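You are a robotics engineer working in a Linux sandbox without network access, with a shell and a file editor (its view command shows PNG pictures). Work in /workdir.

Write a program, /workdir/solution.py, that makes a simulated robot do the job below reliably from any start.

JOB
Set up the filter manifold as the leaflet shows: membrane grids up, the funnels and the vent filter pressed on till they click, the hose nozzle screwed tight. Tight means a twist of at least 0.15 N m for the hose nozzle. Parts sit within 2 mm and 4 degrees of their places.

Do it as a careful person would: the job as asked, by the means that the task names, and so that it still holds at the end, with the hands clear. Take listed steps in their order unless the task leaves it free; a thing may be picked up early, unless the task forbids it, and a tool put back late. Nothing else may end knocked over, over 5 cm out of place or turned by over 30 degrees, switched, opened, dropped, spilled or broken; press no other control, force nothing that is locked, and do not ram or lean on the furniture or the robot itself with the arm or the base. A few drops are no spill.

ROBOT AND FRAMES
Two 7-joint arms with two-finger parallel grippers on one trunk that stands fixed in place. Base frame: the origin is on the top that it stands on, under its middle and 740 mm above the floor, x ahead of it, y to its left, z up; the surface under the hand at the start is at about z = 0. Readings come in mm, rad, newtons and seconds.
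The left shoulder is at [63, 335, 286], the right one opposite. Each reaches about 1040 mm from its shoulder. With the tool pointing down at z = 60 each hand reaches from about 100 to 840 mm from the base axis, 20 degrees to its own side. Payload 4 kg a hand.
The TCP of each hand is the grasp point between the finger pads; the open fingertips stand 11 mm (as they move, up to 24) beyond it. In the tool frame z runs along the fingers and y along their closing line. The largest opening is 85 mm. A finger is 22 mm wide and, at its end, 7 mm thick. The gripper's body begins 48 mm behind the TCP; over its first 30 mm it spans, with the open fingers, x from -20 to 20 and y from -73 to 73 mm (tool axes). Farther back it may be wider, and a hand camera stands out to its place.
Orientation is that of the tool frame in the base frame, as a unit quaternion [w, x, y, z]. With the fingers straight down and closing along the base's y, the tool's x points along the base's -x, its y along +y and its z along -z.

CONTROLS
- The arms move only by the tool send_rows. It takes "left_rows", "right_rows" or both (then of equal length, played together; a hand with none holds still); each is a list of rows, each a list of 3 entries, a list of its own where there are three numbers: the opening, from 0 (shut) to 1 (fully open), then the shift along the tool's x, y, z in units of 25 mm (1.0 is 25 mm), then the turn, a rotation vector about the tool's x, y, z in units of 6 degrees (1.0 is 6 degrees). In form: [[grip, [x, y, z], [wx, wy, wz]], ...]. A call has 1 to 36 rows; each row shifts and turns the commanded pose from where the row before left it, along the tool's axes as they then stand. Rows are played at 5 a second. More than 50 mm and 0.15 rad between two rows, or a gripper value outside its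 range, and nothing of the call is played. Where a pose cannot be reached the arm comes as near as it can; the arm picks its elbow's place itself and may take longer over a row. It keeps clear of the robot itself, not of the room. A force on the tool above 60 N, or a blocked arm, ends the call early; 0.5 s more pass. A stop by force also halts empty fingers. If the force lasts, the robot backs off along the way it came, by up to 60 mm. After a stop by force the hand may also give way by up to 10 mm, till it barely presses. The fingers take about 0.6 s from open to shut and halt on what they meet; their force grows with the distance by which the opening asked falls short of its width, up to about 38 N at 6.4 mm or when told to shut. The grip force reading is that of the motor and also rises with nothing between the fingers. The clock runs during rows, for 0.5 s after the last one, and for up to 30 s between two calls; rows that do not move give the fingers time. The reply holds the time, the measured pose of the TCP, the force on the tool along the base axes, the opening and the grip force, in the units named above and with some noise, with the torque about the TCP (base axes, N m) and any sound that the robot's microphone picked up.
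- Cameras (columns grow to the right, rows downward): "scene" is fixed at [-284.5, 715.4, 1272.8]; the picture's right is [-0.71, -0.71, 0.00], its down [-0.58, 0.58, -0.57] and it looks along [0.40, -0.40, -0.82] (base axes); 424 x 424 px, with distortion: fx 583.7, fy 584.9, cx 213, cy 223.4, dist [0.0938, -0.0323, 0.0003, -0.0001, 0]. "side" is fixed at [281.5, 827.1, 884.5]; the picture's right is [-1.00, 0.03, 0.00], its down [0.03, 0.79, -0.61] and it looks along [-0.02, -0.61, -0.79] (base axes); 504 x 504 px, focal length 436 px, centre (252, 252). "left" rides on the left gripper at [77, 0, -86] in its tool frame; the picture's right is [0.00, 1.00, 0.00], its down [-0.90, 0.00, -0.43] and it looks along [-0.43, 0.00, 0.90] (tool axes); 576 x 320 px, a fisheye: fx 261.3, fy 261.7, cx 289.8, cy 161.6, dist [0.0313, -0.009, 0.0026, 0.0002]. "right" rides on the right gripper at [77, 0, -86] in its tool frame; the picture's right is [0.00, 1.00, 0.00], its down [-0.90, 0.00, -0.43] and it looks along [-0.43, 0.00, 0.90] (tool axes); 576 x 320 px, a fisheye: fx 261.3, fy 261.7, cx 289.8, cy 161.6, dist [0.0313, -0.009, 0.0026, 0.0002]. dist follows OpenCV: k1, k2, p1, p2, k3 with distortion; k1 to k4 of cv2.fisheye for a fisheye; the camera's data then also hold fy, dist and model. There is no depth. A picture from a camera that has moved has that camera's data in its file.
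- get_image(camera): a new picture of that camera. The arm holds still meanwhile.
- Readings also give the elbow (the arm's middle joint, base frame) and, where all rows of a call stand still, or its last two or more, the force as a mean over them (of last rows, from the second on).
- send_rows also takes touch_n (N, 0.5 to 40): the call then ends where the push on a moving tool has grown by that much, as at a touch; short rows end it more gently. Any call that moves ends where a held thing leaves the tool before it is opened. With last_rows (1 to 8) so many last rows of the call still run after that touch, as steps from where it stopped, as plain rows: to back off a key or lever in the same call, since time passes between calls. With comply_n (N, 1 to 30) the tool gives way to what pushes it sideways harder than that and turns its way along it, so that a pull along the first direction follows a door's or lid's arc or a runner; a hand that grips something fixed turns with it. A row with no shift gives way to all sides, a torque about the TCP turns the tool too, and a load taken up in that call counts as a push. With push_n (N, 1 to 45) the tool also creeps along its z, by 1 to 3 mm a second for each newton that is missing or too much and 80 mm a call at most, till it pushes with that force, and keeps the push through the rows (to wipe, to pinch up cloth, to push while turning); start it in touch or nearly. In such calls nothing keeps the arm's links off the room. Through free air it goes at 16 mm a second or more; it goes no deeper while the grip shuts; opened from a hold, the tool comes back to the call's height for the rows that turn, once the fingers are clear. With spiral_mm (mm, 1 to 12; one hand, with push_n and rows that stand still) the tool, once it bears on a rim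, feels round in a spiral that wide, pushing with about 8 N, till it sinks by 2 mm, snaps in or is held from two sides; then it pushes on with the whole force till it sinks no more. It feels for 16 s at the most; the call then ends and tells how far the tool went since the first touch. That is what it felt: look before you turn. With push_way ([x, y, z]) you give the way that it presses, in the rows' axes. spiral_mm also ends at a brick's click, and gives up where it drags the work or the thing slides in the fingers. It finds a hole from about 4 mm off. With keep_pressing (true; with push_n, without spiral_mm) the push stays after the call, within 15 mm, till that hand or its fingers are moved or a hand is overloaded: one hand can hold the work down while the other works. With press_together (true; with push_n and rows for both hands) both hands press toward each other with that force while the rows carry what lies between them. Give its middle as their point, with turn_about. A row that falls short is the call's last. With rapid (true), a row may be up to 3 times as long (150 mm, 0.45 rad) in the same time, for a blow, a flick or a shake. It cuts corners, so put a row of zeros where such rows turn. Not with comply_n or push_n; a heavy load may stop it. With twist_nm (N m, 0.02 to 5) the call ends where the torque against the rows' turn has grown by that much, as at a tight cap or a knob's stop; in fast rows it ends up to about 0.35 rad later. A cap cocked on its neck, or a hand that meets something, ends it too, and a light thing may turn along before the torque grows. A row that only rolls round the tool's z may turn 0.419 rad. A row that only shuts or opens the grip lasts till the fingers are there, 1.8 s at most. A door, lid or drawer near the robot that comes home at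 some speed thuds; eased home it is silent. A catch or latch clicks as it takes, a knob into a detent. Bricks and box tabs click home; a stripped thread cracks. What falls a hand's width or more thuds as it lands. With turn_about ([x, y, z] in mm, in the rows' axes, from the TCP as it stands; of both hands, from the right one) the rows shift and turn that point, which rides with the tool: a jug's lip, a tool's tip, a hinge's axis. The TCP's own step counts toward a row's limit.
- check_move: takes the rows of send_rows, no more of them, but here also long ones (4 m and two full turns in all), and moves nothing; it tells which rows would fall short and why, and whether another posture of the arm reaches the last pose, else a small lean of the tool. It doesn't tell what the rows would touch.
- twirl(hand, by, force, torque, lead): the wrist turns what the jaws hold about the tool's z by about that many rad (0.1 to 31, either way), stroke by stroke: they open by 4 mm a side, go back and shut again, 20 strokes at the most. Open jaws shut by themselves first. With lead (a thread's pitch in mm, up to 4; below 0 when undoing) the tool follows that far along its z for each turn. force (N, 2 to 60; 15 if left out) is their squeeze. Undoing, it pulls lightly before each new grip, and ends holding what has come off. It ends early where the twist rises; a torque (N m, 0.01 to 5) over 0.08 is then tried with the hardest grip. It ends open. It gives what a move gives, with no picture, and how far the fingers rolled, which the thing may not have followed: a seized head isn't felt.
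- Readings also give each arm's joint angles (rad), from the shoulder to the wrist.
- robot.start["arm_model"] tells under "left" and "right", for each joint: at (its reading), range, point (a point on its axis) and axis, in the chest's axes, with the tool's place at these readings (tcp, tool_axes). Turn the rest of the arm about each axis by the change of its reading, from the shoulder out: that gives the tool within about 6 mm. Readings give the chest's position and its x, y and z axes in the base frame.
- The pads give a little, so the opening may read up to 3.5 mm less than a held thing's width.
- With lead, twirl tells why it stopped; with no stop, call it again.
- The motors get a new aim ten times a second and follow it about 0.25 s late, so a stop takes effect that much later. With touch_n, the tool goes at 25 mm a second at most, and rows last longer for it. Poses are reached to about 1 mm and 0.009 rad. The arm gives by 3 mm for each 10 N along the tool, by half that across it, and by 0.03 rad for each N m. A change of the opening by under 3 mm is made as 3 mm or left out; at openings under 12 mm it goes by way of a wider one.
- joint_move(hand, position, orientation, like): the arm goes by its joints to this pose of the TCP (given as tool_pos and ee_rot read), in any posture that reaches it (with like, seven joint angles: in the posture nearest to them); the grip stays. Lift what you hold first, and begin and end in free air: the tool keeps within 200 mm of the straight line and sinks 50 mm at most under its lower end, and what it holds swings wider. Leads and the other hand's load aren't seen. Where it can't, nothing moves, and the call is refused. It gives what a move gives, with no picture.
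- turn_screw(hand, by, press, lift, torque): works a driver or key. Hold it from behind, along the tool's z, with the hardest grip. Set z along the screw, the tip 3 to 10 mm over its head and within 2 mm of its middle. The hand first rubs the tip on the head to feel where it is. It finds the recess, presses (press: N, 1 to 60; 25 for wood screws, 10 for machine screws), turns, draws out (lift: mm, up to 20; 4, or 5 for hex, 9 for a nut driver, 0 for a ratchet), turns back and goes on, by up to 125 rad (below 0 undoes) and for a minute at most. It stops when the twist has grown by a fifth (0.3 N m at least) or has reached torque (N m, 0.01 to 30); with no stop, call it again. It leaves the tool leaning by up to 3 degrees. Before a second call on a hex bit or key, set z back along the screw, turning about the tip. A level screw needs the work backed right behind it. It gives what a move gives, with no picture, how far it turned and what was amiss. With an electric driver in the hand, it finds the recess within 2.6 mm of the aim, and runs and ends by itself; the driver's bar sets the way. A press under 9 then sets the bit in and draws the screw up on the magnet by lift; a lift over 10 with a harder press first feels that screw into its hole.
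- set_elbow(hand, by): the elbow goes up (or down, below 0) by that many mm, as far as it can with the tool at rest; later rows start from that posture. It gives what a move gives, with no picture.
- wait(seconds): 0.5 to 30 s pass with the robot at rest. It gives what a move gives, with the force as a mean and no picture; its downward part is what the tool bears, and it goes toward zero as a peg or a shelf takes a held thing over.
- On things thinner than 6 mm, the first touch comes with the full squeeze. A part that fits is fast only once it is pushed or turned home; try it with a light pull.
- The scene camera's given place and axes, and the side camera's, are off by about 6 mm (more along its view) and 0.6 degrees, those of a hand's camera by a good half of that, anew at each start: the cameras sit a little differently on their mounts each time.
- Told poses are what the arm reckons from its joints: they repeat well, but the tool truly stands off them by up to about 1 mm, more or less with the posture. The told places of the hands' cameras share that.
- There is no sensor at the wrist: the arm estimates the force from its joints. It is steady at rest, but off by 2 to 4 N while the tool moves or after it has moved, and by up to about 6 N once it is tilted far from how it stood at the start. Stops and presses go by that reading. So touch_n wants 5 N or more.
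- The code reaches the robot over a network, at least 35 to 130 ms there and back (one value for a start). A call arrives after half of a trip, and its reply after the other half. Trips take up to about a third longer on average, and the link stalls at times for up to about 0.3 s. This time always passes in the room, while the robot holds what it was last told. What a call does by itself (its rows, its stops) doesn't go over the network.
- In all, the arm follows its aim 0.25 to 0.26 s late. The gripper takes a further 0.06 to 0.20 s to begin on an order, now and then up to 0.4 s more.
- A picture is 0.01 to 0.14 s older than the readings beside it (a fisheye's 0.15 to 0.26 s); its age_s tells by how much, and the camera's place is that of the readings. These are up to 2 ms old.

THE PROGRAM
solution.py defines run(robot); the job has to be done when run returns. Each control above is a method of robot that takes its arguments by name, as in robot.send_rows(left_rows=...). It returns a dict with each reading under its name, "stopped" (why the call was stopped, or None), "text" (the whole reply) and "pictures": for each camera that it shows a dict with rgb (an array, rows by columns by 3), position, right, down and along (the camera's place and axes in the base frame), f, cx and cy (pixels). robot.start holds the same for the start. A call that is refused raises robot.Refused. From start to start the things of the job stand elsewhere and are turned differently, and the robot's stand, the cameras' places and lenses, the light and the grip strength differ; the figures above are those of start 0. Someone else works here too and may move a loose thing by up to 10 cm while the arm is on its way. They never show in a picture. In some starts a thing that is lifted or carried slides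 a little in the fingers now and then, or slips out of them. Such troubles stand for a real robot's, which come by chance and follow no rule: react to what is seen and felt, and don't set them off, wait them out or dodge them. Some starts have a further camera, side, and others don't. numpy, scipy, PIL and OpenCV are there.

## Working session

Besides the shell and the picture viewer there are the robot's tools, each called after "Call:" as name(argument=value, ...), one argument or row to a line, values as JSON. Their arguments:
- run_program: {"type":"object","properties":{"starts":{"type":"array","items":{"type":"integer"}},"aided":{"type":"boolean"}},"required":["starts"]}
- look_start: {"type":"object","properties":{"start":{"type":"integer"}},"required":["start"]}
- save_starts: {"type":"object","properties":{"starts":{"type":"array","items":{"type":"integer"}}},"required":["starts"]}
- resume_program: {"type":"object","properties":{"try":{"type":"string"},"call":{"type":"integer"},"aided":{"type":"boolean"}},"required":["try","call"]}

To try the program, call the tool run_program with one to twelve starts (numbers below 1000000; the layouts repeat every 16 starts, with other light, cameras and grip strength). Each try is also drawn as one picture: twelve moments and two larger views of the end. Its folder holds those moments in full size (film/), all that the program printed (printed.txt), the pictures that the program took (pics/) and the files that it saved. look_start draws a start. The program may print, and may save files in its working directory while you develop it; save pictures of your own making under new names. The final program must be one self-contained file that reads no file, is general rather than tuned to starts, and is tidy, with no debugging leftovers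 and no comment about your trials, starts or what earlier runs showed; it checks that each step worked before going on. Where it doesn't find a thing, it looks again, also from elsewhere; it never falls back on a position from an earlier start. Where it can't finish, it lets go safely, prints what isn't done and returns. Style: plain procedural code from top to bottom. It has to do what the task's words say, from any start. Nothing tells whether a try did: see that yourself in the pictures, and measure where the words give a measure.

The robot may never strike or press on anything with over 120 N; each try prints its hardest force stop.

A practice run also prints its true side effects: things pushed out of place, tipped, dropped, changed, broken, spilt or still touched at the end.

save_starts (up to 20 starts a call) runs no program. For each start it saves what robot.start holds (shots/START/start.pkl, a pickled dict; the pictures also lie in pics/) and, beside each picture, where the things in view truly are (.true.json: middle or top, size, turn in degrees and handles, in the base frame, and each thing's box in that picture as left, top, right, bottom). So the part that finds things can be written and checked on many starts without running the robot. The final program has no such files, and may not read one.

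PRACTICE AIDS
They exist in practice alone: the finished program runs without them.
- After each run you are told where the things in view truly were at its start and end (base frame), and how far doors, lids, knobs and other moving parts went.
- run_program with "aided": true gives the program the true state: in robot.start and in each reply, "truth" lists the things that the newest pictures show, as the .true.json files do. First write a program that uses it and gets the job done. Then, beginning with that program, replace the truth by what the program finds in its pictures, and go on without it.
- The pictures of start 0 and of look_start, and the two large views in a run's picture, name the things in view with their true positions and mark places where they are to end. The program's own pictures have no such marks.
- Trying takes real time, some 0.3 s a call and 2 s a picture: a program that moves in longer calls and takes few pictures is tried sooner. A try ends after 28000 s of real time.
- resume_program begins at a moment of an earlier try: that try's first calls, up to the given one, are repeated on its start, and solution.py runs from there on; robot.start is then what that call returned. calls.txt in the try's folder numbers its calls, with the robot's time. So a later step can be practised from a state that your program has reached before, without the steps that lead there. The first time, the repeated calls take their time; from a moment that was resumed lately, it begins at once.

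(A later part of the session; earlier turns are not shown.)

```bash
cd /workdir/dev && cat e_plan.py
```

```text
# ---------------------------------------------------------------- room and reach

def hand_spheres(width, spare=SPARE, spacing=11):
    """The hand as spheres (x, y, z, radius) in the tool frame, open round a part of this width."""
    half, tip = (width + spare) / 2, fingertip(width)
    pad = grid(np.arange(-11, 11.1, spacing), [width / 2, half + 7], tip - np.arange(0, 38, spacing), [0])
    finger = np.vstack([pad, grid([-4, 4], [half + 7], [tip - 26], [8]), grid([-4, 4], [half + 18], [tip - 48], [15]),
                        grid([0], [20, 0.4 * half + 37], [-68], [22])])
    body = [(0, 0, -105, 43), (-32, 0, -100, 28), (*CAMERA, 22), (50, 0, -110, 24), (55, 22, -165, 36),
            (55, -22, -165, 36), *((0, 0, -back, 50) for back in range(150, 320, 40))]
    return np.vstack([finger, finger * [1, -1, 1, 1], body])


def placed(points, poses):
    """Points of the tool frame, in the base frame for each of the poses."""
    return poses[..., None, :3] + points[:, :3] @ np.swapaxes(axes_of(poses), -1, -2)


def box_distance(points, low, high):
    outside = np.maximum(np.array(low) - points, points - np.array(high))
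    return np.linalg.norm(np.maximum(outside, 0), axis=-1) + np.minimum(outside.max(-1), 0)


def post_distance(points, centre, radius, bottom, top):
    across = np.stack([np.linalg.norm(points[..., :2] - centre[:2], axis=-1), points[..., 2]], -1)
    return box_distance(across, [-radius, bottom], [radius, top])


def thing_distance(points, thing):
    outline = np.array(SHAPES[thing.kind].outline)
    solid = np.ones((220, 80), np.uint8)
    cv2.fillPoly(solid, [np.rint(outline + [0, 50]).astype(np.int32)], 0)
    local = (points - thing.foot) @ frame_of(thing.axis)
    cut = np.stack([np.hypot(local[..., 0], local[..., 1]), local[..., 2] + 50], -1)
    return sample(cv2.distanceTransform(solid, cv2.DIST_L2, 5), cut) + box_distance(cut, [0, 0], [79, 219]).clip(0)


def leaflet_distance(points):
    corner, axes = leaflet_frame(job.leaflet)
    local = (points - corner) @ axes
    slope = 0.59 * local[..., 2] - 0.81 * local[..., 0]
    return np.maximum(slope, box_distance(local, [0, -220, 0], [200, 220, 270])) - 5


def fixture_distances(points):
    """Distances from the points to the arms' columns, the camera mast and the leaflet."""
    for column in COLUMN.values():
        yield np.minimum(post_distance(points, column, 50, -50, 900), post_distance(points, column, 68, 215, 350))
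    yield np.min([post_distance(points, np.zeros(2), 53, -50, 88), post_distance(points, np.zeros(2), 22, 0, 1500),
                  box_distance(points, [-150, -30, 85], [76, 30, 112])], axis=0)
    yield leaflet_distance(points)


def bench_distance(points):
    """Distances from the points to the manifold's body and the parts' stands."""
    local = (points - port_place(0)) @ turn_about_z(job.manifold[2])
    local[..., 0] = np.abs(local[..., 0])
    distances = [box_distance(local, *box) for box in BODY]
    for stand in job.stands:
        block, radius, top = STANDS[stand.kind]
        local = (points - stand.foot * [1, 1, 0]) @ stand.axes
        distances += [box_distance(local, -np.array(block), block), post_distance(points, stand.foot, radius, -50, top)]
    return np.min(distances, axis=0)


def room_round(points, ignored=None):
    """Distances from the points to the nearest of all known things on the table."""
    things = [thing_distance(points, thing) for thing in job.things if thing is not ignored]
    return np.min([bench_distance(points), *fixture_distances(points), *things], axis=0)


def strain_of(hand, poses):
    """How near the arm comes to each of its limits on a way through these poses; 1 is the limit."""
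    joints, span, out = natural_joints(hand, poses.reshape(-1, 6))
    swing, _, _, _, twist, bend, roll = np.abs(joints).T
    strains = np.stack([(300 - span) / 44, (span - 590) / 130, (130 - out) / 50, (swing - 95) / 25, (twist - 50) / 70,
                        (bend - 90) / 22, (roll - 80) / 75], -1)
    return strains.reshape(*poses.shape[:-1], -1).max(-2).clip(0)


def way_in(poses, rise):
    """Poses along the way between these grip poses and the travel height."""
    hover = shifted(poses, rise * UP)
    clear, high = overhead(hover)
    return np.stack([poses, (poses + hover) / 2, hover, (hover + clear) / 2, clear, high], 1)


def costs_of(hand, poses, width, rise, ignored):
    """How awkward each grip pose is for the arm and how tight for the hand; infinite where it won't do."""
    costs = np.full(len(poses), np.inf)
    axes = axes_of(poses)
    usable = np.flatnonzero((np.abs(axes[:, 2, 1]) < 0.25) & (axes[:, 2, 2] < -0.38))
    if not len(usable):
        return costs
    ways = way_in(poses[usable], rise)
    wound = np.abs(wrap(ways[:, -1, 3] - bearing(hand, ways[:, -1])))
    strain = np.column_stack([strain_of(hand, ways), ((wound - 80) / 70).clip(0)])
    for refused_hand, refused in job.refused:
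        same = (np.linalg.norm(ways[:, 0, :3] - refused[:3], axis=1) < 15) & (
            np.abs(wrap(ways[:, 0, 3:] - refused[3:])) < [25, 6, 6]).all(1)
        strain[same & (refused_hand == hand)] = 2
    fit = strain.max(1) < 1
    if not fit.any():
        return costs
    usable, ways, total = usable[fit], ways[fit], 2 * (strain[fit] ** 2).sum(1)
    spheres = hand_spheres(width)
    points = placed(spheres, ways.reshape(-1, 6)).reshape(len(ways), -1, len(spheres), 3)
    near = [thing for thing in job.things if np.linalg.norm(thing.foot[:2] - poses[0, :2]) < 280
            and not any(thing is other for other in ignored)]
    total[(np.minimum(points[..., 2], bench_distance(points)) - spheres[:, 3]).min(axis=(1, 2)) < 1] = np.inf
    for distances in [*fixture_distances(points), *(thing_distance(points, thing) for thing in near)]:
        room = (distances - spheres[:, 3]).min(axis=(1, 2))
        total += np.where(room < 1, np.inf, 8 * ramp(room, 8, 1) ** 2 + 2 * ramp(room, 25, 5) ** 2)
    costs[usable] = total
    return costs


def open_places():
    """Places on the table, those first that are roomy and within easy reach."""
    places = grid(np.arange(150, 451, 25), np.arange(-600, 601, 25), [0])
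    poor = np.linalg.norm(places - [330, 0, 0], axis=1) - 10 * room_round(places + 10 * UP).clip(0, 70)
    return places[poor.argsort()]


def things_at(place):
    """The known things that stand over or under this place."""
    return [thing for thing in job.things if np.linalg.norm((centre_of(thing) - place)[:2]) < 12]


# ---------------------------------------------------------------- choosing grips

def grip_on(kind, lean):
    """The tool's pose in the part's frame: the pads cross its axis within the band, at this lean.
    A thin part is taken nearer to the pads' lower corners."""
    part, sine, cosine = PARTS[kind], np.sin(np.radians(lean)), np.cos(np.radians(lean))
    offset = np.clip(lean / 2, -8, 8) if kind == 'membrane' else 0
    tip_height = part.low + (11 - abs(offset)) * abs(sine)
    crossing_height = (max(tip_height, part.band[0]) + part.band[1]) / 2
    depth = fingertip(part.width) - (crossing_height - tip_height) / cosine
    return np.array([offset * cosine - depth * sine, 0, crossing_height + offset * sine + depth * cosine, 0, lean, 0])


def pinches(width, height, leans):
    """Grips on a point of an axis, deep in the pads, by their tips or by a corner, and how poor each is."""
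    for lean in leans:
        pose = np.array([0, 0, height, 0, lean, 0.])
        for offset, depth, poor in ((0, 7, 0), (0, 1.5, 2), (8, 0.3, 4), (-8, 0.3, 4)):
            yield shifted(pose, axes_of(pose) @ [offset, 0, depth - fingertip(width)]), poor


def poses_for(grip, foot, axis, spins):
    """Where the tool stands for this grip on a part at foot and axis, spun about that axis."""
    frames = frame_of(axis) @ turn_about_z(spins)
    return pose_of(foot + frames @ grip[:3], frames @ axes_of(grip))


def best_pose(hand, kind, grip, foot, axis, rise=HOVER, stroke=0):
    """The cost and the pose of the best way to hold a part here, with room for a clockwise stroke."""
    poses = poses_for(grip, foot, axis, np.degrees(np.arctan2(axis[1], axis[0])) + np.arange(0, 360, 15))
    costs = costs_of(hand, poses, PARTS[kind].width, rise, things_at(foot + middle_of(kind) * axis))
    costs = np.max([np.roll(costs, steps) for steps in range(stroke // 15 + 1)], axis=0)
    return costs.min(), poses[costs.argmin()]


def best_seating(hand, kind, grip, support):
    part = PARTS[kind]
    seat = np.append(support.foot[:2], part.bears)
    return best_pose(hand, kind, grip, seat, UP, part.entry - part.bears + 45, STROKE * (kind == 'hose nozzle'))


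def seating_grips(kind, support):
    """The hands and grips with which a part can be fitted on the support, with their costs, the easiest first."""
    options = []
    for hand in HANDS:
        for lean in (0, -4, -8, 8, -16, 16, -24, 24, -32, 32, -40, 40, -48, 48):
            grip = grip_on(kind, lean)
            cost = best_seating(hand, kind, grip, support)[0] + (abs(lean) / 16) ** 1.5 + 0.5 * (lean != 0)
            if np.isfinite(cost):
                options.append((cost, hand, grip))
    return sorted(options, key=lambda option: option[0])


def standing_grips(kind):
    """The hands and slanting pinches with which a part can be stood upright in the open, with their costs."""
    part, place = PARTS[kind], open_places()[0]
    grips = [] if part.stands else pinches(part.width, part.waist, (-56, -48, -40, 40, 48, 56))
    return [(best_pose(hand, kind, grip, place, UP)[0] + poor, hand, grip) for grip, poor in grips for hand in HANDS]


def plan_fitting(parts, seatings):
    """The easiest part, hand and pose for fitting one of these parts in one grip, or None."""
    best, plan = np.inf, None
    for seat_cost, hand, grip in seatings:
        for part in parts if seat_cost < best else ():
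            over_table = np.clip(1.7 - PARTS[part.kind].low - part.foot[2], 0, 2) * UP
            cost, goal = best_pose(hand, part.kind, grip, part.foot + over_table, part.axis)
            if cost + seat_cost < best:
                best = cost + seat_cost
                plan = Record(hand=hand, part=part, width=PARTS[part.kind].width, goal=goal, meeting=None)
                plan.note = 'direct', hand, grip[4], goal, best  #D
    return plan


def hands_clear(width, giving, taking):
    """Whether two hands can hold a part with these grips, and each draw back from it."""
    spheres, ways = hand_spheres(width, 10, 5.5), np.arange(0, 61, 15)[:, None]
    for still, leaving in ((giving, taking), (taking, giving)):
        moved = placed(spheres, leaving) - (ways * axes_of(leaving)[:, 2])[:, None]
        gaps = np.linalg.norm(moved[:, :, None] - placed(spheres, still), axis=-1)
        if (gaps - spheres[:, 3] - spheres[:, 3:]).min() < 4:
            return False
    return True


def meeting_poses(giver, giving, taking):
    """Poses of the two hands that hold one part with these grips between the arms, or None."""
    apart = unit(axes_of(taking)[:, 2] - axes_of(giving)[:, 2])
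    frames = frame_of(heading(90 * SIDE[giver])) @ turn_about_z(np.arange(0, 360, 15)) @ frame_of(apart).T
    middle, pairs, worst = (giving[:3] + taking[:3]) / 2, [], 0
    for hand, grip in ((giver, giving), (OTHER[giver], taking)):
        axes = frames @ axes_of(grip)
        poses = pose_of(MEETING + frames @ (grip[:3] - middle), axes)
        strain = strain_of(hand, np.stack([poses, shifted(poses, -100 * axes[..., 2])], 1)).max(1)
        worst = np.maximum(worst, strain + (axes[:, 2, 2] > 0.15) + (np.abs(poses[:, 4]) > 70))
        pairs.append(poses)
    return [poses[worst.argmin()] for poses in pairs] if worst.min() < 1 else None


def plan_passing(part, seatings):
    """A way to take a part that lies wrong with one hand and pass it to the other for fitting, or None."""
    width, options = PARTS[part.kind].width, []
    for giver in HANDS:
        for giving, poor in pinches(width, PARTS[part.kind].waist, range(60, 301, 15)):
            cost, goal = best_pose(giver, part.kind, giving, part.foot, part.axis)
            options += [(cost + poor + abs(goal[4]) / 15 + seat_cost, giver, giving, goal, grip)
                        for seat_cost, hand, grip in seatings if hand != giver and np.isfinite(cost)]
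    for _, giver, giving, goal, grip in sorted(options, key=lambda option: option[0])[:200]:
        for taking in poses_for(grip, np.zeros(3), UP, [90, -90]):
            meeting = meeting_poses(giver, giving, taking)
            if meeting and hands_clear(width, giving, taking):
                plan = Record(hand=giver, part=part, width=width, goal=goal, meeting=meeting)
                plan.note = 'pass', giver, giving[4], grip[4], goal, _  #D
                return plan
    return None


def waist_of(points, yaw):
    """The middle and the width of a body where fingers at this yaw close on it."""
    reach = points @ heading(yaw + 90)
    middle = (points[reach < reach.min() + 1].mean(0) + points[reach > reach.max() - 1].mean(0)) / 2
    return middle, min(np.ptp(reach), 85 - SPARE)


def plan_clearing(part):
    """Any pinch that lifts a hemmed-in part from where it lies, or None."""
    points, best, plan = hull_of(part.kind, part.foot, part.axis), np.inf, None
    if room_round(points + np.linspace(5 * UP, HOVER * UP, 6)[:, None], part).min() < -1:
        return None
    turns = np.arange(0, 180, 15 if abs(part.axis[2]) > 0.95 else 90)
    for yaw in np.degrees(np.arctan2(part.axis[1], part.axis[0])) + turns:
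        middle, width = waist_of(points, yaw)
        for grip, poor in pinches(width, 0, range(-60, 61, 15)):
            poses = poses_for(grip, middle, UP, [yaw, yaw + 180])
            for hand in HANDS:
                costs = costs_of(hand, poses, width, HOVER, things_at(centre_of(part))) + poor + abs(grip[4]) / 15
                if costs.min() < best:
                    best = costs.min()
                    plan = Record(hand=hand, part=part, width=width, goal=poses[costs.argmin()], meeting=None)
                    plan.note = 'clear', hand, width, plan.goal, best  #D
    return plan


def plan_drawing(part):
    """The pinch, if only with the pads' corners, that draws a hemmed-in part farthest into the open; or None."""
    points, best, plan = hull_of(part.kind, part.foot, part.axis), np.inf, None
    shifts = np.arange(10, 91, 10)[:, None] * heading(np.arange(0, 360, 20))[:, None]
    blocked = room_round(points + shifts[:, :, None] + UP, part).min(-1) < -1
    gains = room_round(centre_of(part) + shifts[:, :, None] + np.outer([0, 40, 90], UP), part).clip(-20, 70).sum(-1) / 4
    for yaw in range(0, 360, 15):
        middle, width = waist_of(points, yaw)
        heights = points[:, 2].min() + 1.5, middle[2] - 8
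        lean, short, height = grid([-45, -30, -15, 0, 15, 30, 45, 56, 66], [-0.1, 0.1, 0.2, 0.3], heights).T
        corners = middle * [1, 1, 0] - np.outer(short * width * np.sign(lean), heading(yaw)) + np.outer(height, UP)
        poses = np.column_stack([corners, yaw + 0 * lean, lean, 0 * lean])
        axes = axes_of(poses)
        poses = shifted(poses, 11 * np.sign(lean)[:, None] * axes[..., 0] - fingertip(width) * axes[..., 2])
        for hand in HANDS:
            first = costs_of(hand, poses, width, 0, [part]) + 150 * short ** 2 + np.abs(lean) / 30
            starts = poses[first.argsort()[:6]]
            for way in zip(shifts, blocked, gains):
                costs = np.sort(first)[:6]
                for shift, stop, gain in zip(*way):
                    if stop or costs.min() - gains.max() > best or np.isinf(costs.min()):
                        break
                    costs = np.maximum(costs, costs_of(hand, shifted(starts, shift), width, 0, [part]))
                    if costs.min() - gain < best:
                        best = costs.min() - gain
                        plan = Record(hand=hand, width=width, goal=starts[costs.argmin()], shift=shift)
    return plan
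```

```bash
cd /workdir/dev && sed -n 1,330p f_job.py
```

```text
# ---------------------------------------------------------------- taking stock

def loose(kind):
    return [thing for thing in job.things if thing.kind == kind and thing.port is None]


def stack_on(port):
    return [thing for thing in job.things if thing.port == port]


def missing(kind):
    return sum(kind == wanted for wanted, _ in STEPS) - sum(thing.kind == kind for thing in job.things)


def steps_left():
    return [(kind, port) for kind, port in STEPS if not any(thing.kind == kind for thing in stack_on(port))]


def seat_on(port, kind):
    """Where a part's foot belongs on the port."""
    return np.append(stack_on(port)[-1].foot[:2], PARTS[kind].seat)


def forget(thing):
    job.things = [other for other in job.things if other is not thing]
    job.lost_at = centre_of(thing)


def room_at(places):
    """How far these places lie, seen from above, from the fixtures, the ports and the parts."""
    rooms = [np.linalg.norm(places[..., :2] - centre_of(thing)[:2], axis=-1) - np.max(SHAPES[thing.kind].outline, 0)[0]
             for thing in job.things]
    return np.min([*rooms, *fixture_distances(places * [1, 1, 0] + 10 * UP)], axis=0)


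def look_from(hand, x, y, yaw):
    job.opening[hand] = 85
    travel(hand, [x, SIDE[hand] * y, 320, SIDE[hand] * yaw, 8, 0])
    return look(hand)


def look_over(lookouts):
    return [look_from(hand, *lookout) for hand in HANDS for lookout in lookouts]


def set_camera_true(hand, views):
    """Looks at a cup from four sides to learn how the hand's camera sits; says whether that worked."""
    views, cups = [view for view in views if view.hand == hand], port_place(np.array([-100, 0, 100]))
    cup = cups[np.abs(np.linalg.norm(cups[:, :2] - COLUMN[hand], axis=1) - 400).argmin()]
    for turn in (-135, -45, 45, 135):
        pose = np.array([*cup[:2], 165, bearing(hand, cup) + turn, 0, 0])
        if turn == -135:
            travel(hand, pose)
        else:
            move(hand, pose)
            raise_elbow(hand)
            move(hand, pose)
        views.append(look(hand))
    return calibrate(hand, views)


def note_parts(views, kind):
    """Adds the clearest sightings of missing parts, as they are laid out, to the things known."""
    patches = coloured_patches(views, kind, PARTS[kind].stands + middle_of(kind))
    for thing in find_all(views, kind, [(UP, PARTS[kind].stands)], patches[room_at(patches) > 0], 3):
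        if missing(kind) and thing.score > PARTS[kind].clear and room_at(centre_of(thing)) > PARTS[kind].width / 4:
            say('  noted', kind, thing.foot, thing.score)  #D
            job.things.append(thing)


def note_stands():
    """The stands lie under the laid-out parts, along their rows."""
    for kind in STANDS:
        feet = np.array([part.foot for part in loose(kind)])
        for foot in feet:
            row = (feet - foot)[np.linalg.norm(feet - foot, axis=1).argmax()]
            job.stands.append(Record(kind=kind, foot=foot, axes=turn_about_z(np.degrees(np.arctan2(row[1], row[0])))))


def take_stock():
    """Finds the manifold, the leaflet and the parts, and sets the cameras true; says whether it could."""
    for lookouts in ([], *LOOKOUTS[1:]):
        views = look_over(LOOKOUTS[0] + lookouts)
        job.manifold = find_manifold(views)
        if job.manifold is not None and all(set_camera_true(hand, views) for hand in HANDS[::-1]):
            break
    else:
        return False
    job.things = [Record(kind=kind, foot=port_place(port), axis=UP, port=port) for port, kind in PORTS.items()]
    job.leaflet = find_leaflet(views)
    say('manifold', job.manifold, job.mount, job.leaflet)  #D
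    for lookouts in ([], *LOOKOUTS[1:]):
        views += look_over(lookouts)
        for kind in ('bung', 'hose nozzle', 'vent filter', 'membrane', 'filter base', 'funnel'):
            if missing(kind):
                note_parts(views, kind)
        if not any(missing(kind) for kind in PARTS):
            break
    note_stands()
    return True


def find_manifold_again():
    """Follows the manifold if it has been moved. It is known by its cups, so they have to be bare."""
    if any(thing.kind == 'bung' and thing.port is not None for thing in job.things):
        return
    manifold = find_manifold(look_over(LOOKOUTS[0]))
    say('  MANIFOLD AGAIN', manifold, job.manifold)  #D
    if manifold is not None and 5 < np.linalg.norm((manifold - job.manifold) * [1, 1, 2]) < 150:
        job.manifold = manifold
        for port in PORTS:
            for thing in stack_on(port):
                thing.foot = port_place(port) + thing.foot[2] * UP


# ---------------------------------------------------------------- searching for a part

def past_known(views):
    """The views with the manifold and the known parts masked out."""
    body = [port_place(0) + grid(np.linspace(low[0], high[0], 5), *zip(low[1:], high[1:])) * [side, 1, 1]
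            @ turn_about_z(job.manifold[2]).T for low, high in BODY for side in (1, -1)]
    return [without(view, body + [hull_of(thing.kind, thing.foot, thing.axis) for thing in job.things], 2)
            for view in views]


def close_views(place):
    """Two pictures of this place from close by, and from different sides."""
    gaps, leans = grid([90, 150, 220], [0, -20, 20, -40, 40]).repeat(12, axis=0).T
    poses = np.column_stack([np.tile(place, (len(gaps), 1)), 30 * np.arange(len(gaps)) % 360, leans, 0 * leans])
    poses = shifted(poses, -gaps[:, None] * axes_of(poses)[..., 2])
    eyes, views = placed(CAMERA[None], poses)[:, 0], []
    poor = gaps / 30 + np.abs(leans) / 20 + 8 * ramp(room_round(np.linspace(eyes, place, 24)[:-3]).min(0), 15, 0)
    costs = np.array([costs_of(hand, poses, 85 - SPARE, 0, []) + poor + 3 * (hand != job.busy) for hand in HANDS])
    while len(views) < 2 and np.isfinite(costs.min()):
        hand, pose = HANDS[costs.min(1).argmin()], poses[costs.min(0).argmin()]
        job.opening[hand] = 85
        travel(hand, pose, np.clip(pose[2], 240, TRAVEL_HEIGHT))
        views.append(look(hand))
        costs += 12 * ramp(angle_between(unit(eyes - place), unit(views[0].place - place)), 40, 15)
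    return views


def note_other_way_up(part):
    part.foot, part.axis = part.foot + np.max(SHAPES[part.kind].outline, 0)[1] * part.axis, -part.axis


def turn_grid_up(views, part):
    """Turns a membrane's axis to the side on which its grid is."""
    view = max(views, key=lambda view: abs(unit(view.place - part.foot) @ part.axis))
    facing = (view.place - part.foot) @ part.axis > 0
    if grid_shows(view, part.foot + 6 * facing * part.axis, part.axis) == (not facing):
        note_other_way_up(part)


def note_seated(views, kind, port):
    """Notes a part as fitted if the views show it resting in its place on the port; says whether they do."""
    seat, looks = seat_on(port, kind), 'covered base' if kind == 'membrane' else kind
    _, foot = best_near(views, looks, seat, UP, 4, 0.5)
    shifts = np.vstack([1.5 * np.eye(3)[:2], 6 * unit(seat - views[0].place)])
    foot, axis, share = refine(views, looks, foot, UP, shifts, 3 * np.eye(3)[:2])
    say('  seat', foot - seat, angle_between(axis, UP), share, held_error(kind, foot, axis))  #D
    sits = share > 0.6 and np.linalg.norm((foot - seat)[:2]) < 4 and abs(foot[2] - seat[2]) < 1.6
    if sits and angle_between(axis, UP) < 3.3 and (kind != 'membrane' or grid_shows(views[0], foot + 6 * axis, axis)):
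        job.things.append(Record(kind=kind, foot=np.append(foot[:2], seat[2]), axis=UP, port=port))
    return stack_on(port)[-1].kind == kind


def note_loose(views, kind, place):
    """Notes a part as loose if the views show it lying near this place."""
    part = fit_freely(views, kind, place)
    say('  examine', kind, place, part.foot, part.axis, part.score, held_error(kind, part.foot, part.axis))  #D
    known = any(np.linalg.norm(centre_of(part) - centre_of(thing)) < 10 for thing in job.things if thing.kind == kind)
    if known or part.score < PARTS[kind].clear:
        return
    if kind == 'membrane':
        if drain_shows(views[0], centre_of(part), part.axis):
            return
        turn_grid_up(views, part)
    if kind == 'funnel' and not ring_shows(views, part.foot, part.axis):
        note_other_way_up(part)
    lowest = hull_of(kind, part.foot, part.axis)[:, 2].min()
    if lowest < 2.5 and angle_between(UP, np.sign(part.axis[2]) * part.axis) < 6:
        part.foot, part.axis = centre_of(part), np.sign(part.axis[2]) * UP
    if lowest < 2.5:
        part.foot = part.foot - hull_of(kind, part.foot, part.axis)[:, 2].min() * UP
    job.things.append(part)


def examine(kind, place):
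    """Looks at a place from two sides, and notes the part of this kind that is there."""
    views = close_views(place)
    ready = [port for port in PORTS if [wanted for wanted, at in steps_left() if at == port][:1] == [kind]
             and kind in RESTING and np.linalg.norm((port_place(port) - place)[:2]) < 20]
    if views and not any(note_seated(views, kind, port) for port in ready):
        note_loose(past_known(views) if place[2] < 50 else views, kind, place)


def likely_places(views, kind, reach):
    """Where a lost part may lie within this reach, the likeliest first: beside the known things, or on a port."""
    views = past_known(views)
    patches = coloured_patches(views, kind, 15)
    patches = patches[(room_at(patches) > -15) & (np.linalg.norm((patches - job.lost_at)[:, :2], axis=1) < reach)]
    places = [(thing.score, centre_of(thing)) for thing in find_all(views, kind, rests_of(kind), patches, 3)[:4]]
    say('  likely', len(patches), *[(p.round(), s) for s, p in places], held_error(kind, job.lost_at, UP))  #D
    for port in PORTS:
        top = stack_on(port)[-1]
        if np.linalg.norm((top.foot - job.lost_at)[:2]) < reach / 4:
            places.append((0.8 * PARTS[kind].clear, top.foot + np.max(SHAPES[top.kind].outline, 0)[1] * UP))
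    return [place for _, place in sorted(places, key=lambda entry: -entry[0])]


def look_under_pipe():
    views = []
    for offset in (-140, -50, 50, 140):
        views += close_views(port_place(offset) + 5 * UP)
    return views


def search_for(kind):
    """Looks over the table for missing parts, in ever wider circles round the place where one was lost."""
    lookouts = [(hand, *lookout) for lookouts in LOOKOUTS for lookout in lookouts for hand in HANDS]
    lookouts.sort(key=lambda at: np.hypot(at[1] - job.lost_at[0], SIDE[at[0]] * at[2] - job.lost_at[1]))
    views, tried = [], []
    for first, last, reach in ((0, 3, 250), (3, 8, 500), (8, 8, 500), (8, 18, 1500)):
        views += [look_from(*lookout) for lookout in sorted(lookouts[first:last], key=lambda at: at[0] != job.busy)]
        if first == last:
            views += look_under_pipe()
        for place in likely_places(views, kind, reach):
            if all(np.linalg.norm(place - other) > 15 for other in tried):
                tried.append(place)
                examine(kind, place)
            if not missing(kind):
                return


# ---------------------------------------------------------------- picking up and putting down

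def sight(view, part):
    """Corrects a loose part's place from a close view; says whether the part is there."""
    _, foot = best_near([view], part.kind, part.foot, part.axis, 14, 1)
    turns = [8 * UP] if abs(part.axis[2]) < 0.99 else []
    foot, axis, _ = refine([view], part.kind, foot, part.axis, np.diag([3, 3, 0.3]), turns)
    score = match([view], part.kind, foot[None], axis)[0]
    say('  sight', part.kind, foot, foot - part.foot, score, held_error(part.kind, foot, axis))  #D
    part.foot, part.axis = foot, axis
    if part.kind == 'membrane':
        turn_grid_up([view], part)
    return score > 0.8 * PARTS[part.kind].clear


def holds(hand, width):
    return abs(reading(hand, 'grip_width') - width + 3) < 7 and reading(hand, 'gripper_force') > 8


def hold_of(hand, foot, axis):
    """A part's foot and axis in the tool frame."""
    pose = tool_pose(hand)
    return (foot - pose[:3]) @ axes_of(pose), axis @ axes_of(pose)


def held_place(pose, hold):
    return pose[:3] + axes_of(pose) @ hold[0], axes_of(pose) @ hold[1]


def grip_for(hold):
    """The tool's pose in the frame of the part that it holds."""
    foot, axis = hold
    across = unit([0, -1, 0] + axis[1] * axis)
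    frame = np.stack([np.cross(across, axis), across, axis])
    return pose_of(-frame @ foot, frame)


def let_go(hand, width):
    set_opening(hand, width + SPARE - 3)
    nudge(hand, HOVER * UP, 10)


def pick_up(plan):
    """Takes the part as planned; says whether it is in the hand."""
    hand, part = plan.hand, plan.part
    job.opening[hand] = min(plan.width + SPARE, 85)
    if travel(hand, shifted(plan.goal, HOVER * UP)):
        say('  TRAVEL', job.reply['stopped'], gap_to(hand, shifted(plan.goal, HOVER * UP)), joints_of(hand))  #D
        job.refused.append((hand, plan.goal))
        return False
    centre, axis = centre_of(part), part.axis
    if not sight(look(hand), part):
        forget(part)
        return False
    if np.linalg.norm(centre_of(part) - centre) > 6 or angle_between(part.axis, axis) > 8:
        return False
    goal = shifted(plan.goal, centre_of(part) - centre)
    stopped = move(hand, [shifted(goal, 35 * UP), goal], 5, touch_n=10) or settle(hand, goal)
    if not stopped and np.abs(gap_to(hand, goal)).max() < 2:
        ground = np.append(centre_of(part)[:2], hull_of(part.kind, part.foot, part.axis)[:, 2].min())
        plan.hold, plan.as_it_lay = hold_of(hand, part.foot, part.axis), hold_of(hand, ground, UP)
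        set_opening(hand, 0)
        say('  shut', reading(hand, 'grip_width'), reading(hand, 'gripper_force'), reading(hand, 'force'))  #D
        if holds(hand, plan.width) and not nudge(hand, HOVER * UP, 8, touch_n=15):
            forget(part)
            return True
    say('  NOT PICKED', stopped, job.reply['stopped'], gap_to(hand, goal), joints_of(hand))  #D
    job.refused.append((hand, goal))
    let_go(hand, plan.width + 3)
    forget(part)
    examine(part.kind, centre_of(part))
    return False


def push_of(hand):
    return (reading(hand, 'force') - job.rest_force)[2]


def lower_onto(hand, goal, touch=7):
    """Lowers the hand till it bears on something; gives its height over the goal."""
    job.rest_force = reading(hand, 'force')
    move(hand, shifted(goal, -6 * UP), 2, touch_n=touch)
    say('  lowered', -gap_to(hand, goal), reading(hand, 'force') - job.rest_force, bool(job.reply['stopped']), job.clicked)  #D
    return -gap_to(hand, goal)[2]


def ease_off(hand):
    if push_of(hand) > 3:
        nudge(hand, 0.3 * (push_of(hand) - 2) * UP)


def put_down(plan, upright):
    """Sets the held part down in the open, as it lay or upright; upright it goes to an empty stand if it has one."""
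```

```bash
cd /workdir/dev && sed -n 330,660p f_job.py; cat hook.py
```

```text
    """Sets the held part down in the open, as it lay or upright; upright it goes to an empty stand if it has one."""
    hand, kind, grip = plan.hand, plan.part.kind, grip_for(plan.hold if upright else plan.as_it_lay)
    homes = [stand.foot for stand in job.stands if upright and stand.kind == kind and not things_at(stand.foot)]
    options = [(*best_pose(hand, kind, grip, foot, UP), foot) for foot in [*homes, *open_places()[:300:5]]]
    _, goal, foot = min(options, key=lambda option: max(option[0], 8))
    say('  PUT DOWN', foot, upright, _)  #D
    stopped = all(travel(hand, shifted(goal, HOVER * UP)) and holds(hand, plan.width) for _ in range(2))
    if reading(hand, 'grip_width') < 4:
        return
    if stopped:
        goal = shifted(tool_pose(hand), gap_to(hand, goal)[2] * UP)
        foot = reading(hand, 'tool_pos') * [1, 1, 0]
    else:
        settle(hand, shifted(goal, 25 * UP))
    lower_onto(hand, goal)
    ease_off(hand)
    job.lost_at = foot + 20 * UP
    let_go(hand, plan.width + 3)
    examine(kind, job.lost_at)


def draw_out(part):
    """Draws a part that can't be lifted toward the open table, and looks where it went."""
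    plan = plan_drawing(part)
    say('  DRAW', plan and (plan.hand, plan.goal, plan.shift))  #D
    forget(part)
    if plan:
        hand, back = plan.hand, -40 * axes_of(plan.goal)[:, 2]
        job.opening[hand] = plan.width + SPARE
        if not travel(hand, shifted(plan.goal, back)):
            settle(hand, shifted(plan.goal, back))
            move(hand, plan.goal, 5, touch_n=8)
            set_opening(hand, 0)
            say('  pinched', gap_to(hand, plan.goal), reading(hand, 'grip_width'), plan.width)  #D
            nudge(hand, plan.shift, 5, touch_n=15)
            job.lost_at = centre_of(part) - gap_to(hand, plan.goal)[:3] * (reading(hand, 'grip_width') > 4)
            set_opening(hand, plan.width + SPARE)
        nudge(hand, back, 10)
    examine(part.kind, job.lost_at)


def free_up(part):
    """Gets a part that can't be fitted as it lies to stand upright, or at least to lie in the open."""
    standing = abs(part.axis[2]) < 0.7 and plan_fitting([part], standing_grips(part.kind))
    plan, job.refused = standing or plan_clearing(part), []
    say('  FREE UP', bool(standing), plan and plan.note)  #D
    if plan is None:
        draw_out(part)
    elif pick_up(plan):
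        put_down(plan, bool(standing))


def measure_hold(views, kind, hold):
    """How the part sits in the hand of the first view, where it may have slid or swung; None if it isn't seen."""
    pose, width = views[0].pose, views[0].width
    axes, tool = axes_of(pose), pose[:3]
    views = [squeezed(view, pose, min((width + 0.3) / PARTS[kind].width, 1)) for view in views]
    foot, axis = held_place(pose, hold)
    pivot = tool + (fingertip(width) - 6) * axes[:, 2]
    slides = grid(np.arange(-12, 13), [-1, 0, 1], np.arange(-12, 19, 1.5)) @ axes.T
    guesses = []
    for swing in range(-36, 37, 3):
        turn = Rotation.from_rotvec(swing * axes[:, 1], degrees=True)
        feet = pivot + turn.apply(foot - pivot) + slides
        scores = edge_match(views, kind, feet, turn.apply(axis))
        guesses.append((scores.max(), feet[scores.argmax()], turn.apply(axis)))
    turns = np.array([1.5 * axes[:, 0], 2 * axes[:, 1]])
    shifts = np.array([2 * axes[:, 0], axes[:, 1], 6 * unit(foot - views[0].eye[0])])
    fits = [refine(views, kind, foot, axis, (axes * [1, 0.5, 0.3]).T, turns / 2)]
    fits += [refine(views, kind, *guess[1:], shifts, turns) for guess in sorted(guesses, key=lambda guess: -guess[0])[:4]]
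    scores = np.array([edge_match(views, kind, foot[None], axis)[0] + share for foot, axis, share in fits]) / 2
    scores[0] += 0.04
    foot, axis, _ = fits[scores.argmax()]
    say('  hold', (foot - tool) @ axes - hold[0], np.degrees(axis @ axes - hold[1]), scores[0], scores[1:].max(), width, held_error(kind, foot, axis))  #D
    return ((foot - tool) @ axes, axis @ axes) if scores.max() > 0.3 else None


def take_over(plan):
    """The other hand takes hold of the part that is held out to it; says whether it has it."""
    giver, taker, (giving, taking) = plan.hand, OTHER[plan.hand], plan.meeting
    back = -axes_of(taking)[:, 2]
    set_opening(taker, plan.width + 10)
    if not swing_to(taker, shifted(taking, 90 * back)) or move(taker, shifted(taking, 50 * back)):
        return False
    planned_foot, planned_axis = held_place(giving, plan.hold)
    plan.hold = measure_hold([look(giver), look(taker)], plan.part.kind, plan.hold) or plan.hold
    foot, axis = held_place(tool_pose(giver), plan.hold)
    turn = Rotation.from_rotvec(np.cross(planned_axis, axis)).as_matrix()
    goal = pose_of(foot + turn @ (taking[:3] - planned_foot), turn @ axes_of(taking))
    if move(taker, [shifted(goal, 45 * turn @ back), goal], 5, touch_n=10) or settle(taker, goal):
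        say('  TAKER STOPPED', gap_to(taker, goal), job.reply['stopped'])  #D
        return False
    hold = hold_of(taker, foot, axis)
    set_opening(taker, 0)
    say('  taken', reading(taker, 'grip_width'), reading(taker, 'force'), reading(giver, 'grip_width'))  #D
    if holds(taker, plan.width):
        plan.hand, plan.hold, plan.meeting = taker, hold, None
    return plan.hand == taker


def hand_over(plan):
    """Passes the held part to the other hand and brings both arms back; says whether the other hand has it."""
    move(plan.hand, overhead(tool_pose(plan.hand), SWING_HEIGHT), 25)
    taken = swing_to(plan.hand, plan.meeting[0]) and holds(plan.hand, plan.width) and take_over(plan)
    job.busy, idle = plan.hand, OTHER[plan.hand]
    job.lost_at = reading(plan.hand, 'tool_pos')
    set_opening(idle, plan.width + 10)
    nudge(idle, -110 * axes_of(tool_pose(idle))[:, 2], 10)
    swing_to(idle, parking_pose(idle))
    swing_to(plan.hand, np.array([330, SIDE[plan.hand] * 100, SWING_HEIGHT, bearing(plan.hand, MEETING), 0, 0]))
    return taken and holds(plan.hand, plan.width)


# ---------------------------------------------------------------- fitting

def carry(plan, goal):
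    """Takes the held part to the pose by the lowest way that is clear; gives why it was stopped, or None."""
    hand, hull = plan.hand, hull_of(plan.part.kind, *plan.hold)[::3]
    spheres = np.vstack([hand_spheres(plan.width, 0), np.column_stack([hull, np.zeros(len(hull))])])
    for height in range(100, TRAVEL_HEIGHT, 25):
        way = crossing(hand, overhead(tool_pose(hand), height)[-1], overhead(goal, height)[-1])
        points = placed(spheres, way)
        room = np.minimum(room_round(points), points[..., 2] - 68) - spheres[:, 3]
        if room.min() > 12 and strain_of(hand, way).max() < 1:
            say('  carry', height)  #D
            return travel(hand, goal, height)
    return travel(hand, goal)


def measure_support(view, kind, hold, support):
    """Where the support's axis is seen past the held part; None if the support isn't as it should be."""
    rings = hull_of(kind, *held_place(view.pose, hold)).reshape(-1, 24, 3)
    view = without(view, [np.vstack(pair) for pair in zip(rings, rings[1:])], 3)
    _, foot = best_near([view], support.kind, support.foot, UP, 4, 0.5)
    foot, _, share = refine([view], support.kind, foot, UP, np.diag([1, 1, 0.2]))
    say('  support', support.kind, foot - support.foot, share)  #D
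    if share < 0.4 or kind == 'funnel' and grid_shows(view, np.append(foot[:2], PARTS['membrane'].seat + 6), UP) is False:
        return None
    return foot


def line_up(plan, support):
    """Carries the part to just over its support; gives the pose at which it will bear, or None."""
    hand, kind, part = plan.hand, plan.part.kind, PARTS[plan.part.kind]
    rise = part.entry - part.bears
    for _ in range(4):
        grip = grip_for(plan.hold)
        cost, goal = best_seating(hand, kind, grip, support)
        if np.isinf(cost):
            return None
        stopped = carry(plan, shifted(goal, (rise + 45) * UP - 25 * (grip[4] > -15) * heading(goal[3])))
        if not holds(hand, plan.width):
            return None
        if stopped: say('  CARRY', stopped, gap_to(hand, goal), joints_of(hand))  #D
        view = None if stopped else look(hand)
        hold = view and measure_hold([view], kind, plan.hold)
        if hold and angle_between(hold[1], plan.hold[1]) > 6:
            plan.hold = hold
            continue
        foot = measure_support(view, kind, hold, support) if hold else None
        if foot is not None:
            plan.hold, support.foot = hold, np.append(foot[:2], support.foot[2])
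            exact = poses_for(grip_for(hold), np.append(foot[:2], part.bears), UP, goal[3] - grip[3])
            stopped = move(hand, shifted(exact, (rise + 25) * UP)) or settle(hand, shifted(exact, (rise + 4) * UP))
            if not stopped and np.abs(gap_to(hand, shifted(exact, (rise + 4) * UP))).max() < 1.5:
                return exact
            say('  LINE UP', stopped, gap_to(hand, exact), joints_of(hand))  #D
            nudge(hand, 30 * UP, 10)
        job.refused.append((hand, goal))
    return None


def insert(plan, support):
    """Lowers the part into its support, feeling round if it lands on the rim; says whether it is in."""
    hand, part, job.clicked = plan.hand, PARTS[plan.part.kind], False
    allowed = np.clip((part.entry - part.bears) * 0.6, 2.5, 6)
    for _ in range(3):
        goal = line_up(plan, support)
        if goal is None:
            return False
        on_rim = all(lower_onto(hand, goal, touch) > allowed for touch in (7, 12))
        if on_rim and plan.part.kind != 'membrane' and holds(hand, plan.width) and not job.clicked:
            send(hand, still_rows(hand, 3), push_n=9, spiral_mm=4, push_way=(-axes_of(tool_pose(hand))[2]).tolist())
            say('  spiral', -gap_to(hand, goal), reading(hand, 'force') - job.rest_force, job.clicked)  #D
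        if job.clicked or -gap_to(hand, goal)[2] < allowed and holds(hand, plan.width):
            return True
        nudge(hand, 30 * UP, 5)
    return False


def press_home(hand):
    """Presses down in short steps till the part clicks, and takes the push back."""
    for _ in range(20):
        if job.clicked or push_of(hand) > 35:
            break
        nudge(hand, -1.2 * UP)
    say('  pressed', _, push_of(hand), job.clicked)  #D
    ease_off(hand)


def press_with_fingertips(hand, kind):
    """Presses on the top of a part that the fingers have just let go of."""
    set_opening(hand, 2 * RIMS[kind] - 7)
    lower_onto(hand, shifted(tool_pose(hand), -HOVER * UP))
    press_home(hand)
    job.opening[hand] = PARTS[kind].width + SPARE
    nudge(hand, 40 * UP, 10)


def screw_home(plan):
    """Turns the held part clockwise, stroke by stroke, over its whole thread and till three strokes
    in a row meet the twist; says whether they did."""
    hand, grip, start = plan.hand, grip_for(plan.hold), tool_pose(plan.hand)
    stroke = poses_for(grip, held_place(start, plan.hold)[0], UP, start[3] - grip[3] - np.arange(0, STROKE + 1, 5))
    tight = 0
    log = ''  #D
    for turned in range(STROKE, 2 * THREAD, STROKE):
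        tight = tight + 1 if send(hand, rows_to(hand, stroke[2], 10, 1.5), twist_nm=TWIST) else 0
        log += str(tight)  #D
        move(hand, stroke[3:])
        if tight >= 3 and turned >= THREAD:
            say('  screwed', log)  #D
            return True
        set_opening(hand, plan.width + 9)
        move(hand, stroke[::-1])
        move(hand, stroke[0])
        set_opening(hand, 0)
    say('  NOT SCREWED', log)  #D
    return False


def finish(plan, port):
    """Makes the inserted part fast and lets go. It is noted as fitted by its click, its twist or its looks."""
    hand, kind = plan.hand, plan.part.kind
    if kind in RIMS:
        press_home(hand)
    ease_off(hand)
    tight = kind == 'hose nozzle' and screw_home(plan)
    let_go(hand, plan.width)
    if kind in RIMS and not job.clicked:
        press_with_fingertips(hand, kind)
    job.lost_at = seat_on(port, kind) + middle_of(kind) * UP
    if tight or kind in RIMS and job.clicked:
        job.things.append(Record(kind=kind, foot=seat_on(port, kind), axis=UP, port=port))
    elif not (kind in RESTING and note_seated([look(hand)], kind, port)):
        examine(kind, job.lost_at)
    for part in loose(kind) if kind == 'vent filter' else ():
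        if part.axis[2] > 0.9:  # its two ends look alike, but only one of them clicks
            note_other_way_up(part)


def review_port(port):
    """Makes sure of what a part is to be fitted on."""
    top = stack_on(port)[-1]
    if top.kind in PARTS:
        forget(top)
        examine(top.kind, centre_of(top))
    else:
        find_manifold_again()


def fit_part(kind, port):
    """One try at fitting a part of this kind on the port, or at getting one to lie so that it can be."""
    support = [thing for thing in stack_on(port) if thing.kind != 'membrane'][-1]
    parts = [part for part in loose(kind) if np.linalg.norm((centre_of(part) - support.foot)[:2]) < 40] or loose(kind)
    seatings = seating_grips(kind, support)
    plan = plan_fitting(parts, seatings) or plan_passing(parts[-1], seatings)
    say(kind, port, plan and plan.note, 't', job.reply['time_s'])  #D
    if plan is None:
        free_up(parts[-1])
    elif pick_up(plan):
        ready = plan.meeting is None or hand_over(plan)
        if ready and insert(plan, support):
            finish(plan, port)
        elif reading(plan.hand, 'grip_width') > 4:
            put_down(plan, ready)
            if ready:
                review_port(port)


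def set_up():
    """Works through the steps in their order, till all are done or one can't be."""
    tries = dict.fromkeys(STEPS, 0)
    while steps_left():
        kind, port = steps_left()[0]
        if tries[kind, port] >= 16:
            return
        tries[kind, port] += 1
        if missing(kind):
            search_for(kind)
            tries[kind, port] += 4 * missing(kind)
        else:
            fit_part(kind, port)


def withdraw():
    """Sets down whatever a hand still holds, and takes the arm away from the work."""
    for hand in HANDS:
        width = reading(hand, 'grip_width')
        if job.opening[hand] == 0 and width > 4:
            nudge(hand, (12 - reading(hand, 'tool_pos')[2]) * UP, 5, touch_n=8)
            let_go(hand, width)
    if job.busy:
        park(job.busy)


def run(robot):
    vars(job).update(robot=robot, reply=robot.start, busy='right', clicked=False, things=[], stands=[], refused=[],
                     opening={hand: 85 for hand in HANDS}, mount={hand: np.zeros(6) for hand in HANDS},
                     lost_at=np.zeros(3))
    try:
        if take_stock():
            set_up()
        else:
            print('The manifold was not found.')
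    except robot.Refused as reason:
        print(f'The robot refused a call: {reason}')
    withdraw()
    for kind, port in steps_left():
        print(f'Not done: the {kind} on the port at {port} mm from the middle of the manifold.')


# ---- development harness ----
import pickle as _pickle, time as _time, traceback as _tb, types as _types
_LOG = []
def _wrap(robot):
    proxy = _types.SimpleNamespace(start=robot.start, Refused=robot.Refused)
    def make(name):
        def call(**k):
            try: r = getattr(robot, name)(**k)
            except robot.Refused as e:
                say('  REFUSED', name, str(e)[:300], joints_of(k.get('hand', 'left')))
                raise
            who = [f.name + ':' + str(f.lineno) for f in _tb.extract_stack()[:-1] if f.filename == __file__]
            _LOG.append((name, k, r, who))
            return r
        return call
    for n in ('send_rows', 'get_image', 'check_move', 'twirl', 'joint_move', 'set_elbow', 'wait'):
        setattr(proxy, n, make(n))
    return proxy
def _fmt(x):
    if isinstance(x, list) or isinstance(x, np.ndarray) and x.ndim: return '[' + ' '.join(_fmt(v) for v in x) + ']'
    if isinstance(x, (float, np.floating, np.ndarray)): return ('%.2f' if abs(x) < 1 else '%.1f') % x
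    if isinstance(x, dict): return ' '.join(k[0] + _fmt(v) for k, v in x.items())
    if isinstance(x, tuple): return ' '.join(_fmt(v) for v in x)
    return str(x)
_SAID = []
def say(*a): _SAID.append(f'{len(_LOG):4d} ' + _fmt(a))
def joints_of(hand): return np.degrees(reading(hand, 'joint angles')).round().astype(int)
def held_error(kind, foot, axis):
    T = next((l[2].get('truth') for l in _LOG[::-1] if l[0] == 'get_image'), None)
    T = [t for t in T or [] if kind in t['name']]
    if not T: return ''
    c = foot + axis * max(z for r, z in SHAPES[kind].outline) / 2
    t = min(T, key=lambda t: np.linalg.norm(c - t['centre']))
    return ('err', np.round(c - t['centre'], 1), 'tilt', round(angle_between(axis, UP)), t['tilt'])
_run = run
def run(robot):
    t = _time.process_time()
    _LOG.clear(); _SAID.clear(); _LOG.append(('start', {}, robot.start, []))
    try:
        _run(_wrap(robot))
    finally:
        open('said.txt', 'w').write('\n'.join(_SAID) + '\n')
        _pickle.dump(_LOG, open('log.pkl', 'wb'))
        print('calls', len(_LOG), 'pics', sum(l[0] == 'get_image' for l in _LOG), 'cpu', round(_time.process_time() - t))
```

```bash
cd /workdir/dev && cat x_unw.py x_under.py x_drop.py; for f in t1[0-9].py t2[0-4].py t3[0-9].py; do echo "$f: $(grep -c . $f) $(grep -o 'plan_fitting\|plan_passing\|plan_drawing\|take_stock\|seating_grips\|note_parts' $f | sort -u | tr '\n' ' ')"; done; ls /workdir /workdir/tries 2>/dev/null | head -100
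```

```text
def _run(robot):
    vars(job).update(robot=robot, reply=robot.start, busy='left', clicked=False, things=[], stands=[], refused=[],
                     opening={'left': 0, 'right': 85}, mount={hand: np.zeros(6) for hand in HANDS}, lost_at=np.zeros(3))
    def jm(hand, pose, like):
        turn = np.roll(Rotation.from_matrix(axes_of(pose)).as_quat(), 1)
        try:
            job.reply = robot.joint_move(hand=hand, position=pose[:3].tolist(), orientation=turn.tolist(), like=np.radians(like).tolist())
            print('ok', hand, pose.round(), 'like', np.round(like), '->', joints_of(hand), job.reply['stopped'], job.reply['text'][:100].replace('\n', ' ') * 0)
        except robot.Refused as e: print('refused', hand, pose.round(), 'like', np.round(like), joints_of(hand), str(e)[:260])
    job.reply = robot.wait(seconds=0.5)

    def st(t, hand): print(t, tool_pose(hand).round(), joints_of(hand), natural_joints(hand, tool_pose(hand))[0].round())
    def el(hand, by): job.reply = robot.set_elbow(hand=hand, by=by); st(f'elbow {by}', hand)

    straighten('left'); st('straight', 'left')
    for hand, goal in (('right', [286, 505, 120, 60, 32, 0]), ('right', [300, -110, 320, 0, 8, 0]), ('right', [64, 144, 307, 19, 32, 0]), ('right', [300, -330, 320, 0, 8, 0]), ('right', [250, 200, 320, 100, -30, 0]), ('right', [270, -540, 320, 0, 8, 0]), ('right', [250, 200, 320, 0, 0, 0]), ('right', [130, -600, 320, -70, 8, 0])):
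        print(travel(hand, goal)); st('went', hand)
    print(*_SAID, sep='\n')

# ---- experiment: put parts under the pipe
_D = Record()
def screw_home(plan): return True
_fit_part = fit_part
def fit_part(kind, port):
    if _D.left.get(kind, 0) <= 0: return _fit_part(kind, port)
    _D.left[kind] -= 1
    for _ in range(12):
        T = port_place(0) + turn_about_z(job.manifold[2]) @ [_D.rng.uniform(-150, 150), _D.rng.uniform(-24, -12) * _D.rng.choice([1, 1, -1]), 0]
        if kind == 'hose nozzle': T = T + unit(turn_about_z(job.manifold[2])[:, 1] * np.sign((T - port_place(0)) @ turn_about_z(job.manifold[2])[:, 1])) * 9
        ghost = Record(kind=kind, foot=T, axis=UP, port=None)
        d = plan_drawing(ghost)
        if not d or np.linalg.norm(d.shift) < 55: continue
        there = Record(kind=kind, foot=T + d.shift, axis=UP, port=None)
        S = [(c, h, grip_on(kind, l)) for h in HANDS for l in (0, 8, 16, 24, 32) for c in [best_pose(h, kind, grip_on(kind, l), there.foot + 1.5 * UP, UP)[0]]]
        plan = plan_fitting(loose(kind), S)
        if plan: break
    else: return say('  no place')
    if not pick_up(plan): _D.left[kind] += 1; return
    cost, goal = best_pose(plan.hand, kind, grip_for(plan.hold), there.foot + 1.2 * UP, UP)
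    travel(plan.hand, shifted(goal, HOVER * UP)); settle(plan.hand, shifted(goal, 10 * UP)); settle(plan.hand, goal); let_go(plan.hand, plan.width + 3)
    hand, back = d.hand, -40 * axes_of(d.goal)[:, 2]; job.opening[hand] = d.width + SPARE; g = shifted(d.goal, d.shift)
    travel(hand, shifted(g, back)); settle(hand, shifted(g, back)); move(hand, g, 5, touch_n=8); set_opening(hand, 0); w = reading(hand, 'grip_width')
    nudge(hand, -d.shift, 5, touch_n=15); set_opening(hand, d.width + SPARE); nudge(hand, back, 10)
    job.lost_at = T + _D.rng.normal(0, 40, 3)
    say('  HIDDEN', kind, T, (T - port_place(0)) @ turn_about_z(job.manifold[2]), w, d.goal)
_steps_left = steps_left
def steps_left(): return [s for s in _steps_left() if s[0] != 'funnel']
_run0 = _run
def _run(robot):
    _D.rng = np.random.default_rng(int(robot.start['pictures']['left']['rgb'].sum()) % 100000)
    _D.left = {'hose nozzle': 1, 'bung': 2, 'membrane': 2}
    _run0(robot)

# ---- experiment: drop parts on the way
_send, _line_up = send, line_up
_D = Record(armed=False)
def screw_home(plan): return True
def line_up(plan, support):
    kind = plan.part.kind
    if _D.left.get(kind, 0) > 0:
        _D.left[kind] -= 1
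        _D.armed, _D.kind = True, kind
        _D.phase = _D.rng.choice(['carry', 'carry', 'carry', 'carry', 'near'])
    try: return _line_up(plan, support)
    finally: _D.armed = False
def send(hand, rows, **options):
    names = [f.name for f in _tb.extract_stack()]
    if _D.armed and len(rows) > 2 and (('carry' in names and 'move' not in names) if _D.phase == 'carry' else 'settle' in names):
        _D.armed = False
        k = int(_D.rng.integers(0, len(rows) - 1)); w = min(PARTS[_D.kind].width + 8, 85) / 85
        _send(hand, rows[:k] + [[w, *r[1:]] for r in rows[k:k + 3]] + [[w, [0, 0, 0], [0, 0, 0]]] * 3)
        job.lost_at = reading(hand, 'tool_pos')
        _send(hand, still_rows(hand, 3))
        say('  DROPPED', _D.kind, _D.phase, job.lost_at)
        job.reply['stopped'] = 'the held thing left the tool'
        return job.reply['stopped']
    return _send(hand, rows, **options)
_run0 = _run
def _run(robot):
    _D.rng = np.random.default_rng(int(robot.start['pictures']['left']['rgb'].sum()) % 100000)
    _D.left = {k: 1 for k in PARTS}
    _run0(robot)
t10.py: 17 
t11.py: 18 
t12.py: 10 
t13.py: 9 
t14.py: 16 
t15.py: 19 
t16.py: 25 
t17.py: 12 
t18.py: 31 
t19.py: 15 
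t20.py: 5 
t21.py: 17 
t22.py: 14 
t23.py: 22 note_parts 
t24.py: 15 
t30.py: 8 
t31.py: 22 note_parts 
t32.py: 26 note_parts 
t33.py: 11 
t34.py: 20 
t35.py: 32 plan_fitting plan_passing seating_grips 
t36.py: 12 
t37.py: 22 plan_fitting plan_passing seating_grips 
t38.py: 19 plan_drawing plan_fitting plan_passing seating_grips 
t39.py: 8 
/workdir:
__pycache__
dev
pics
runs
shots
solution.py
start0
v
```

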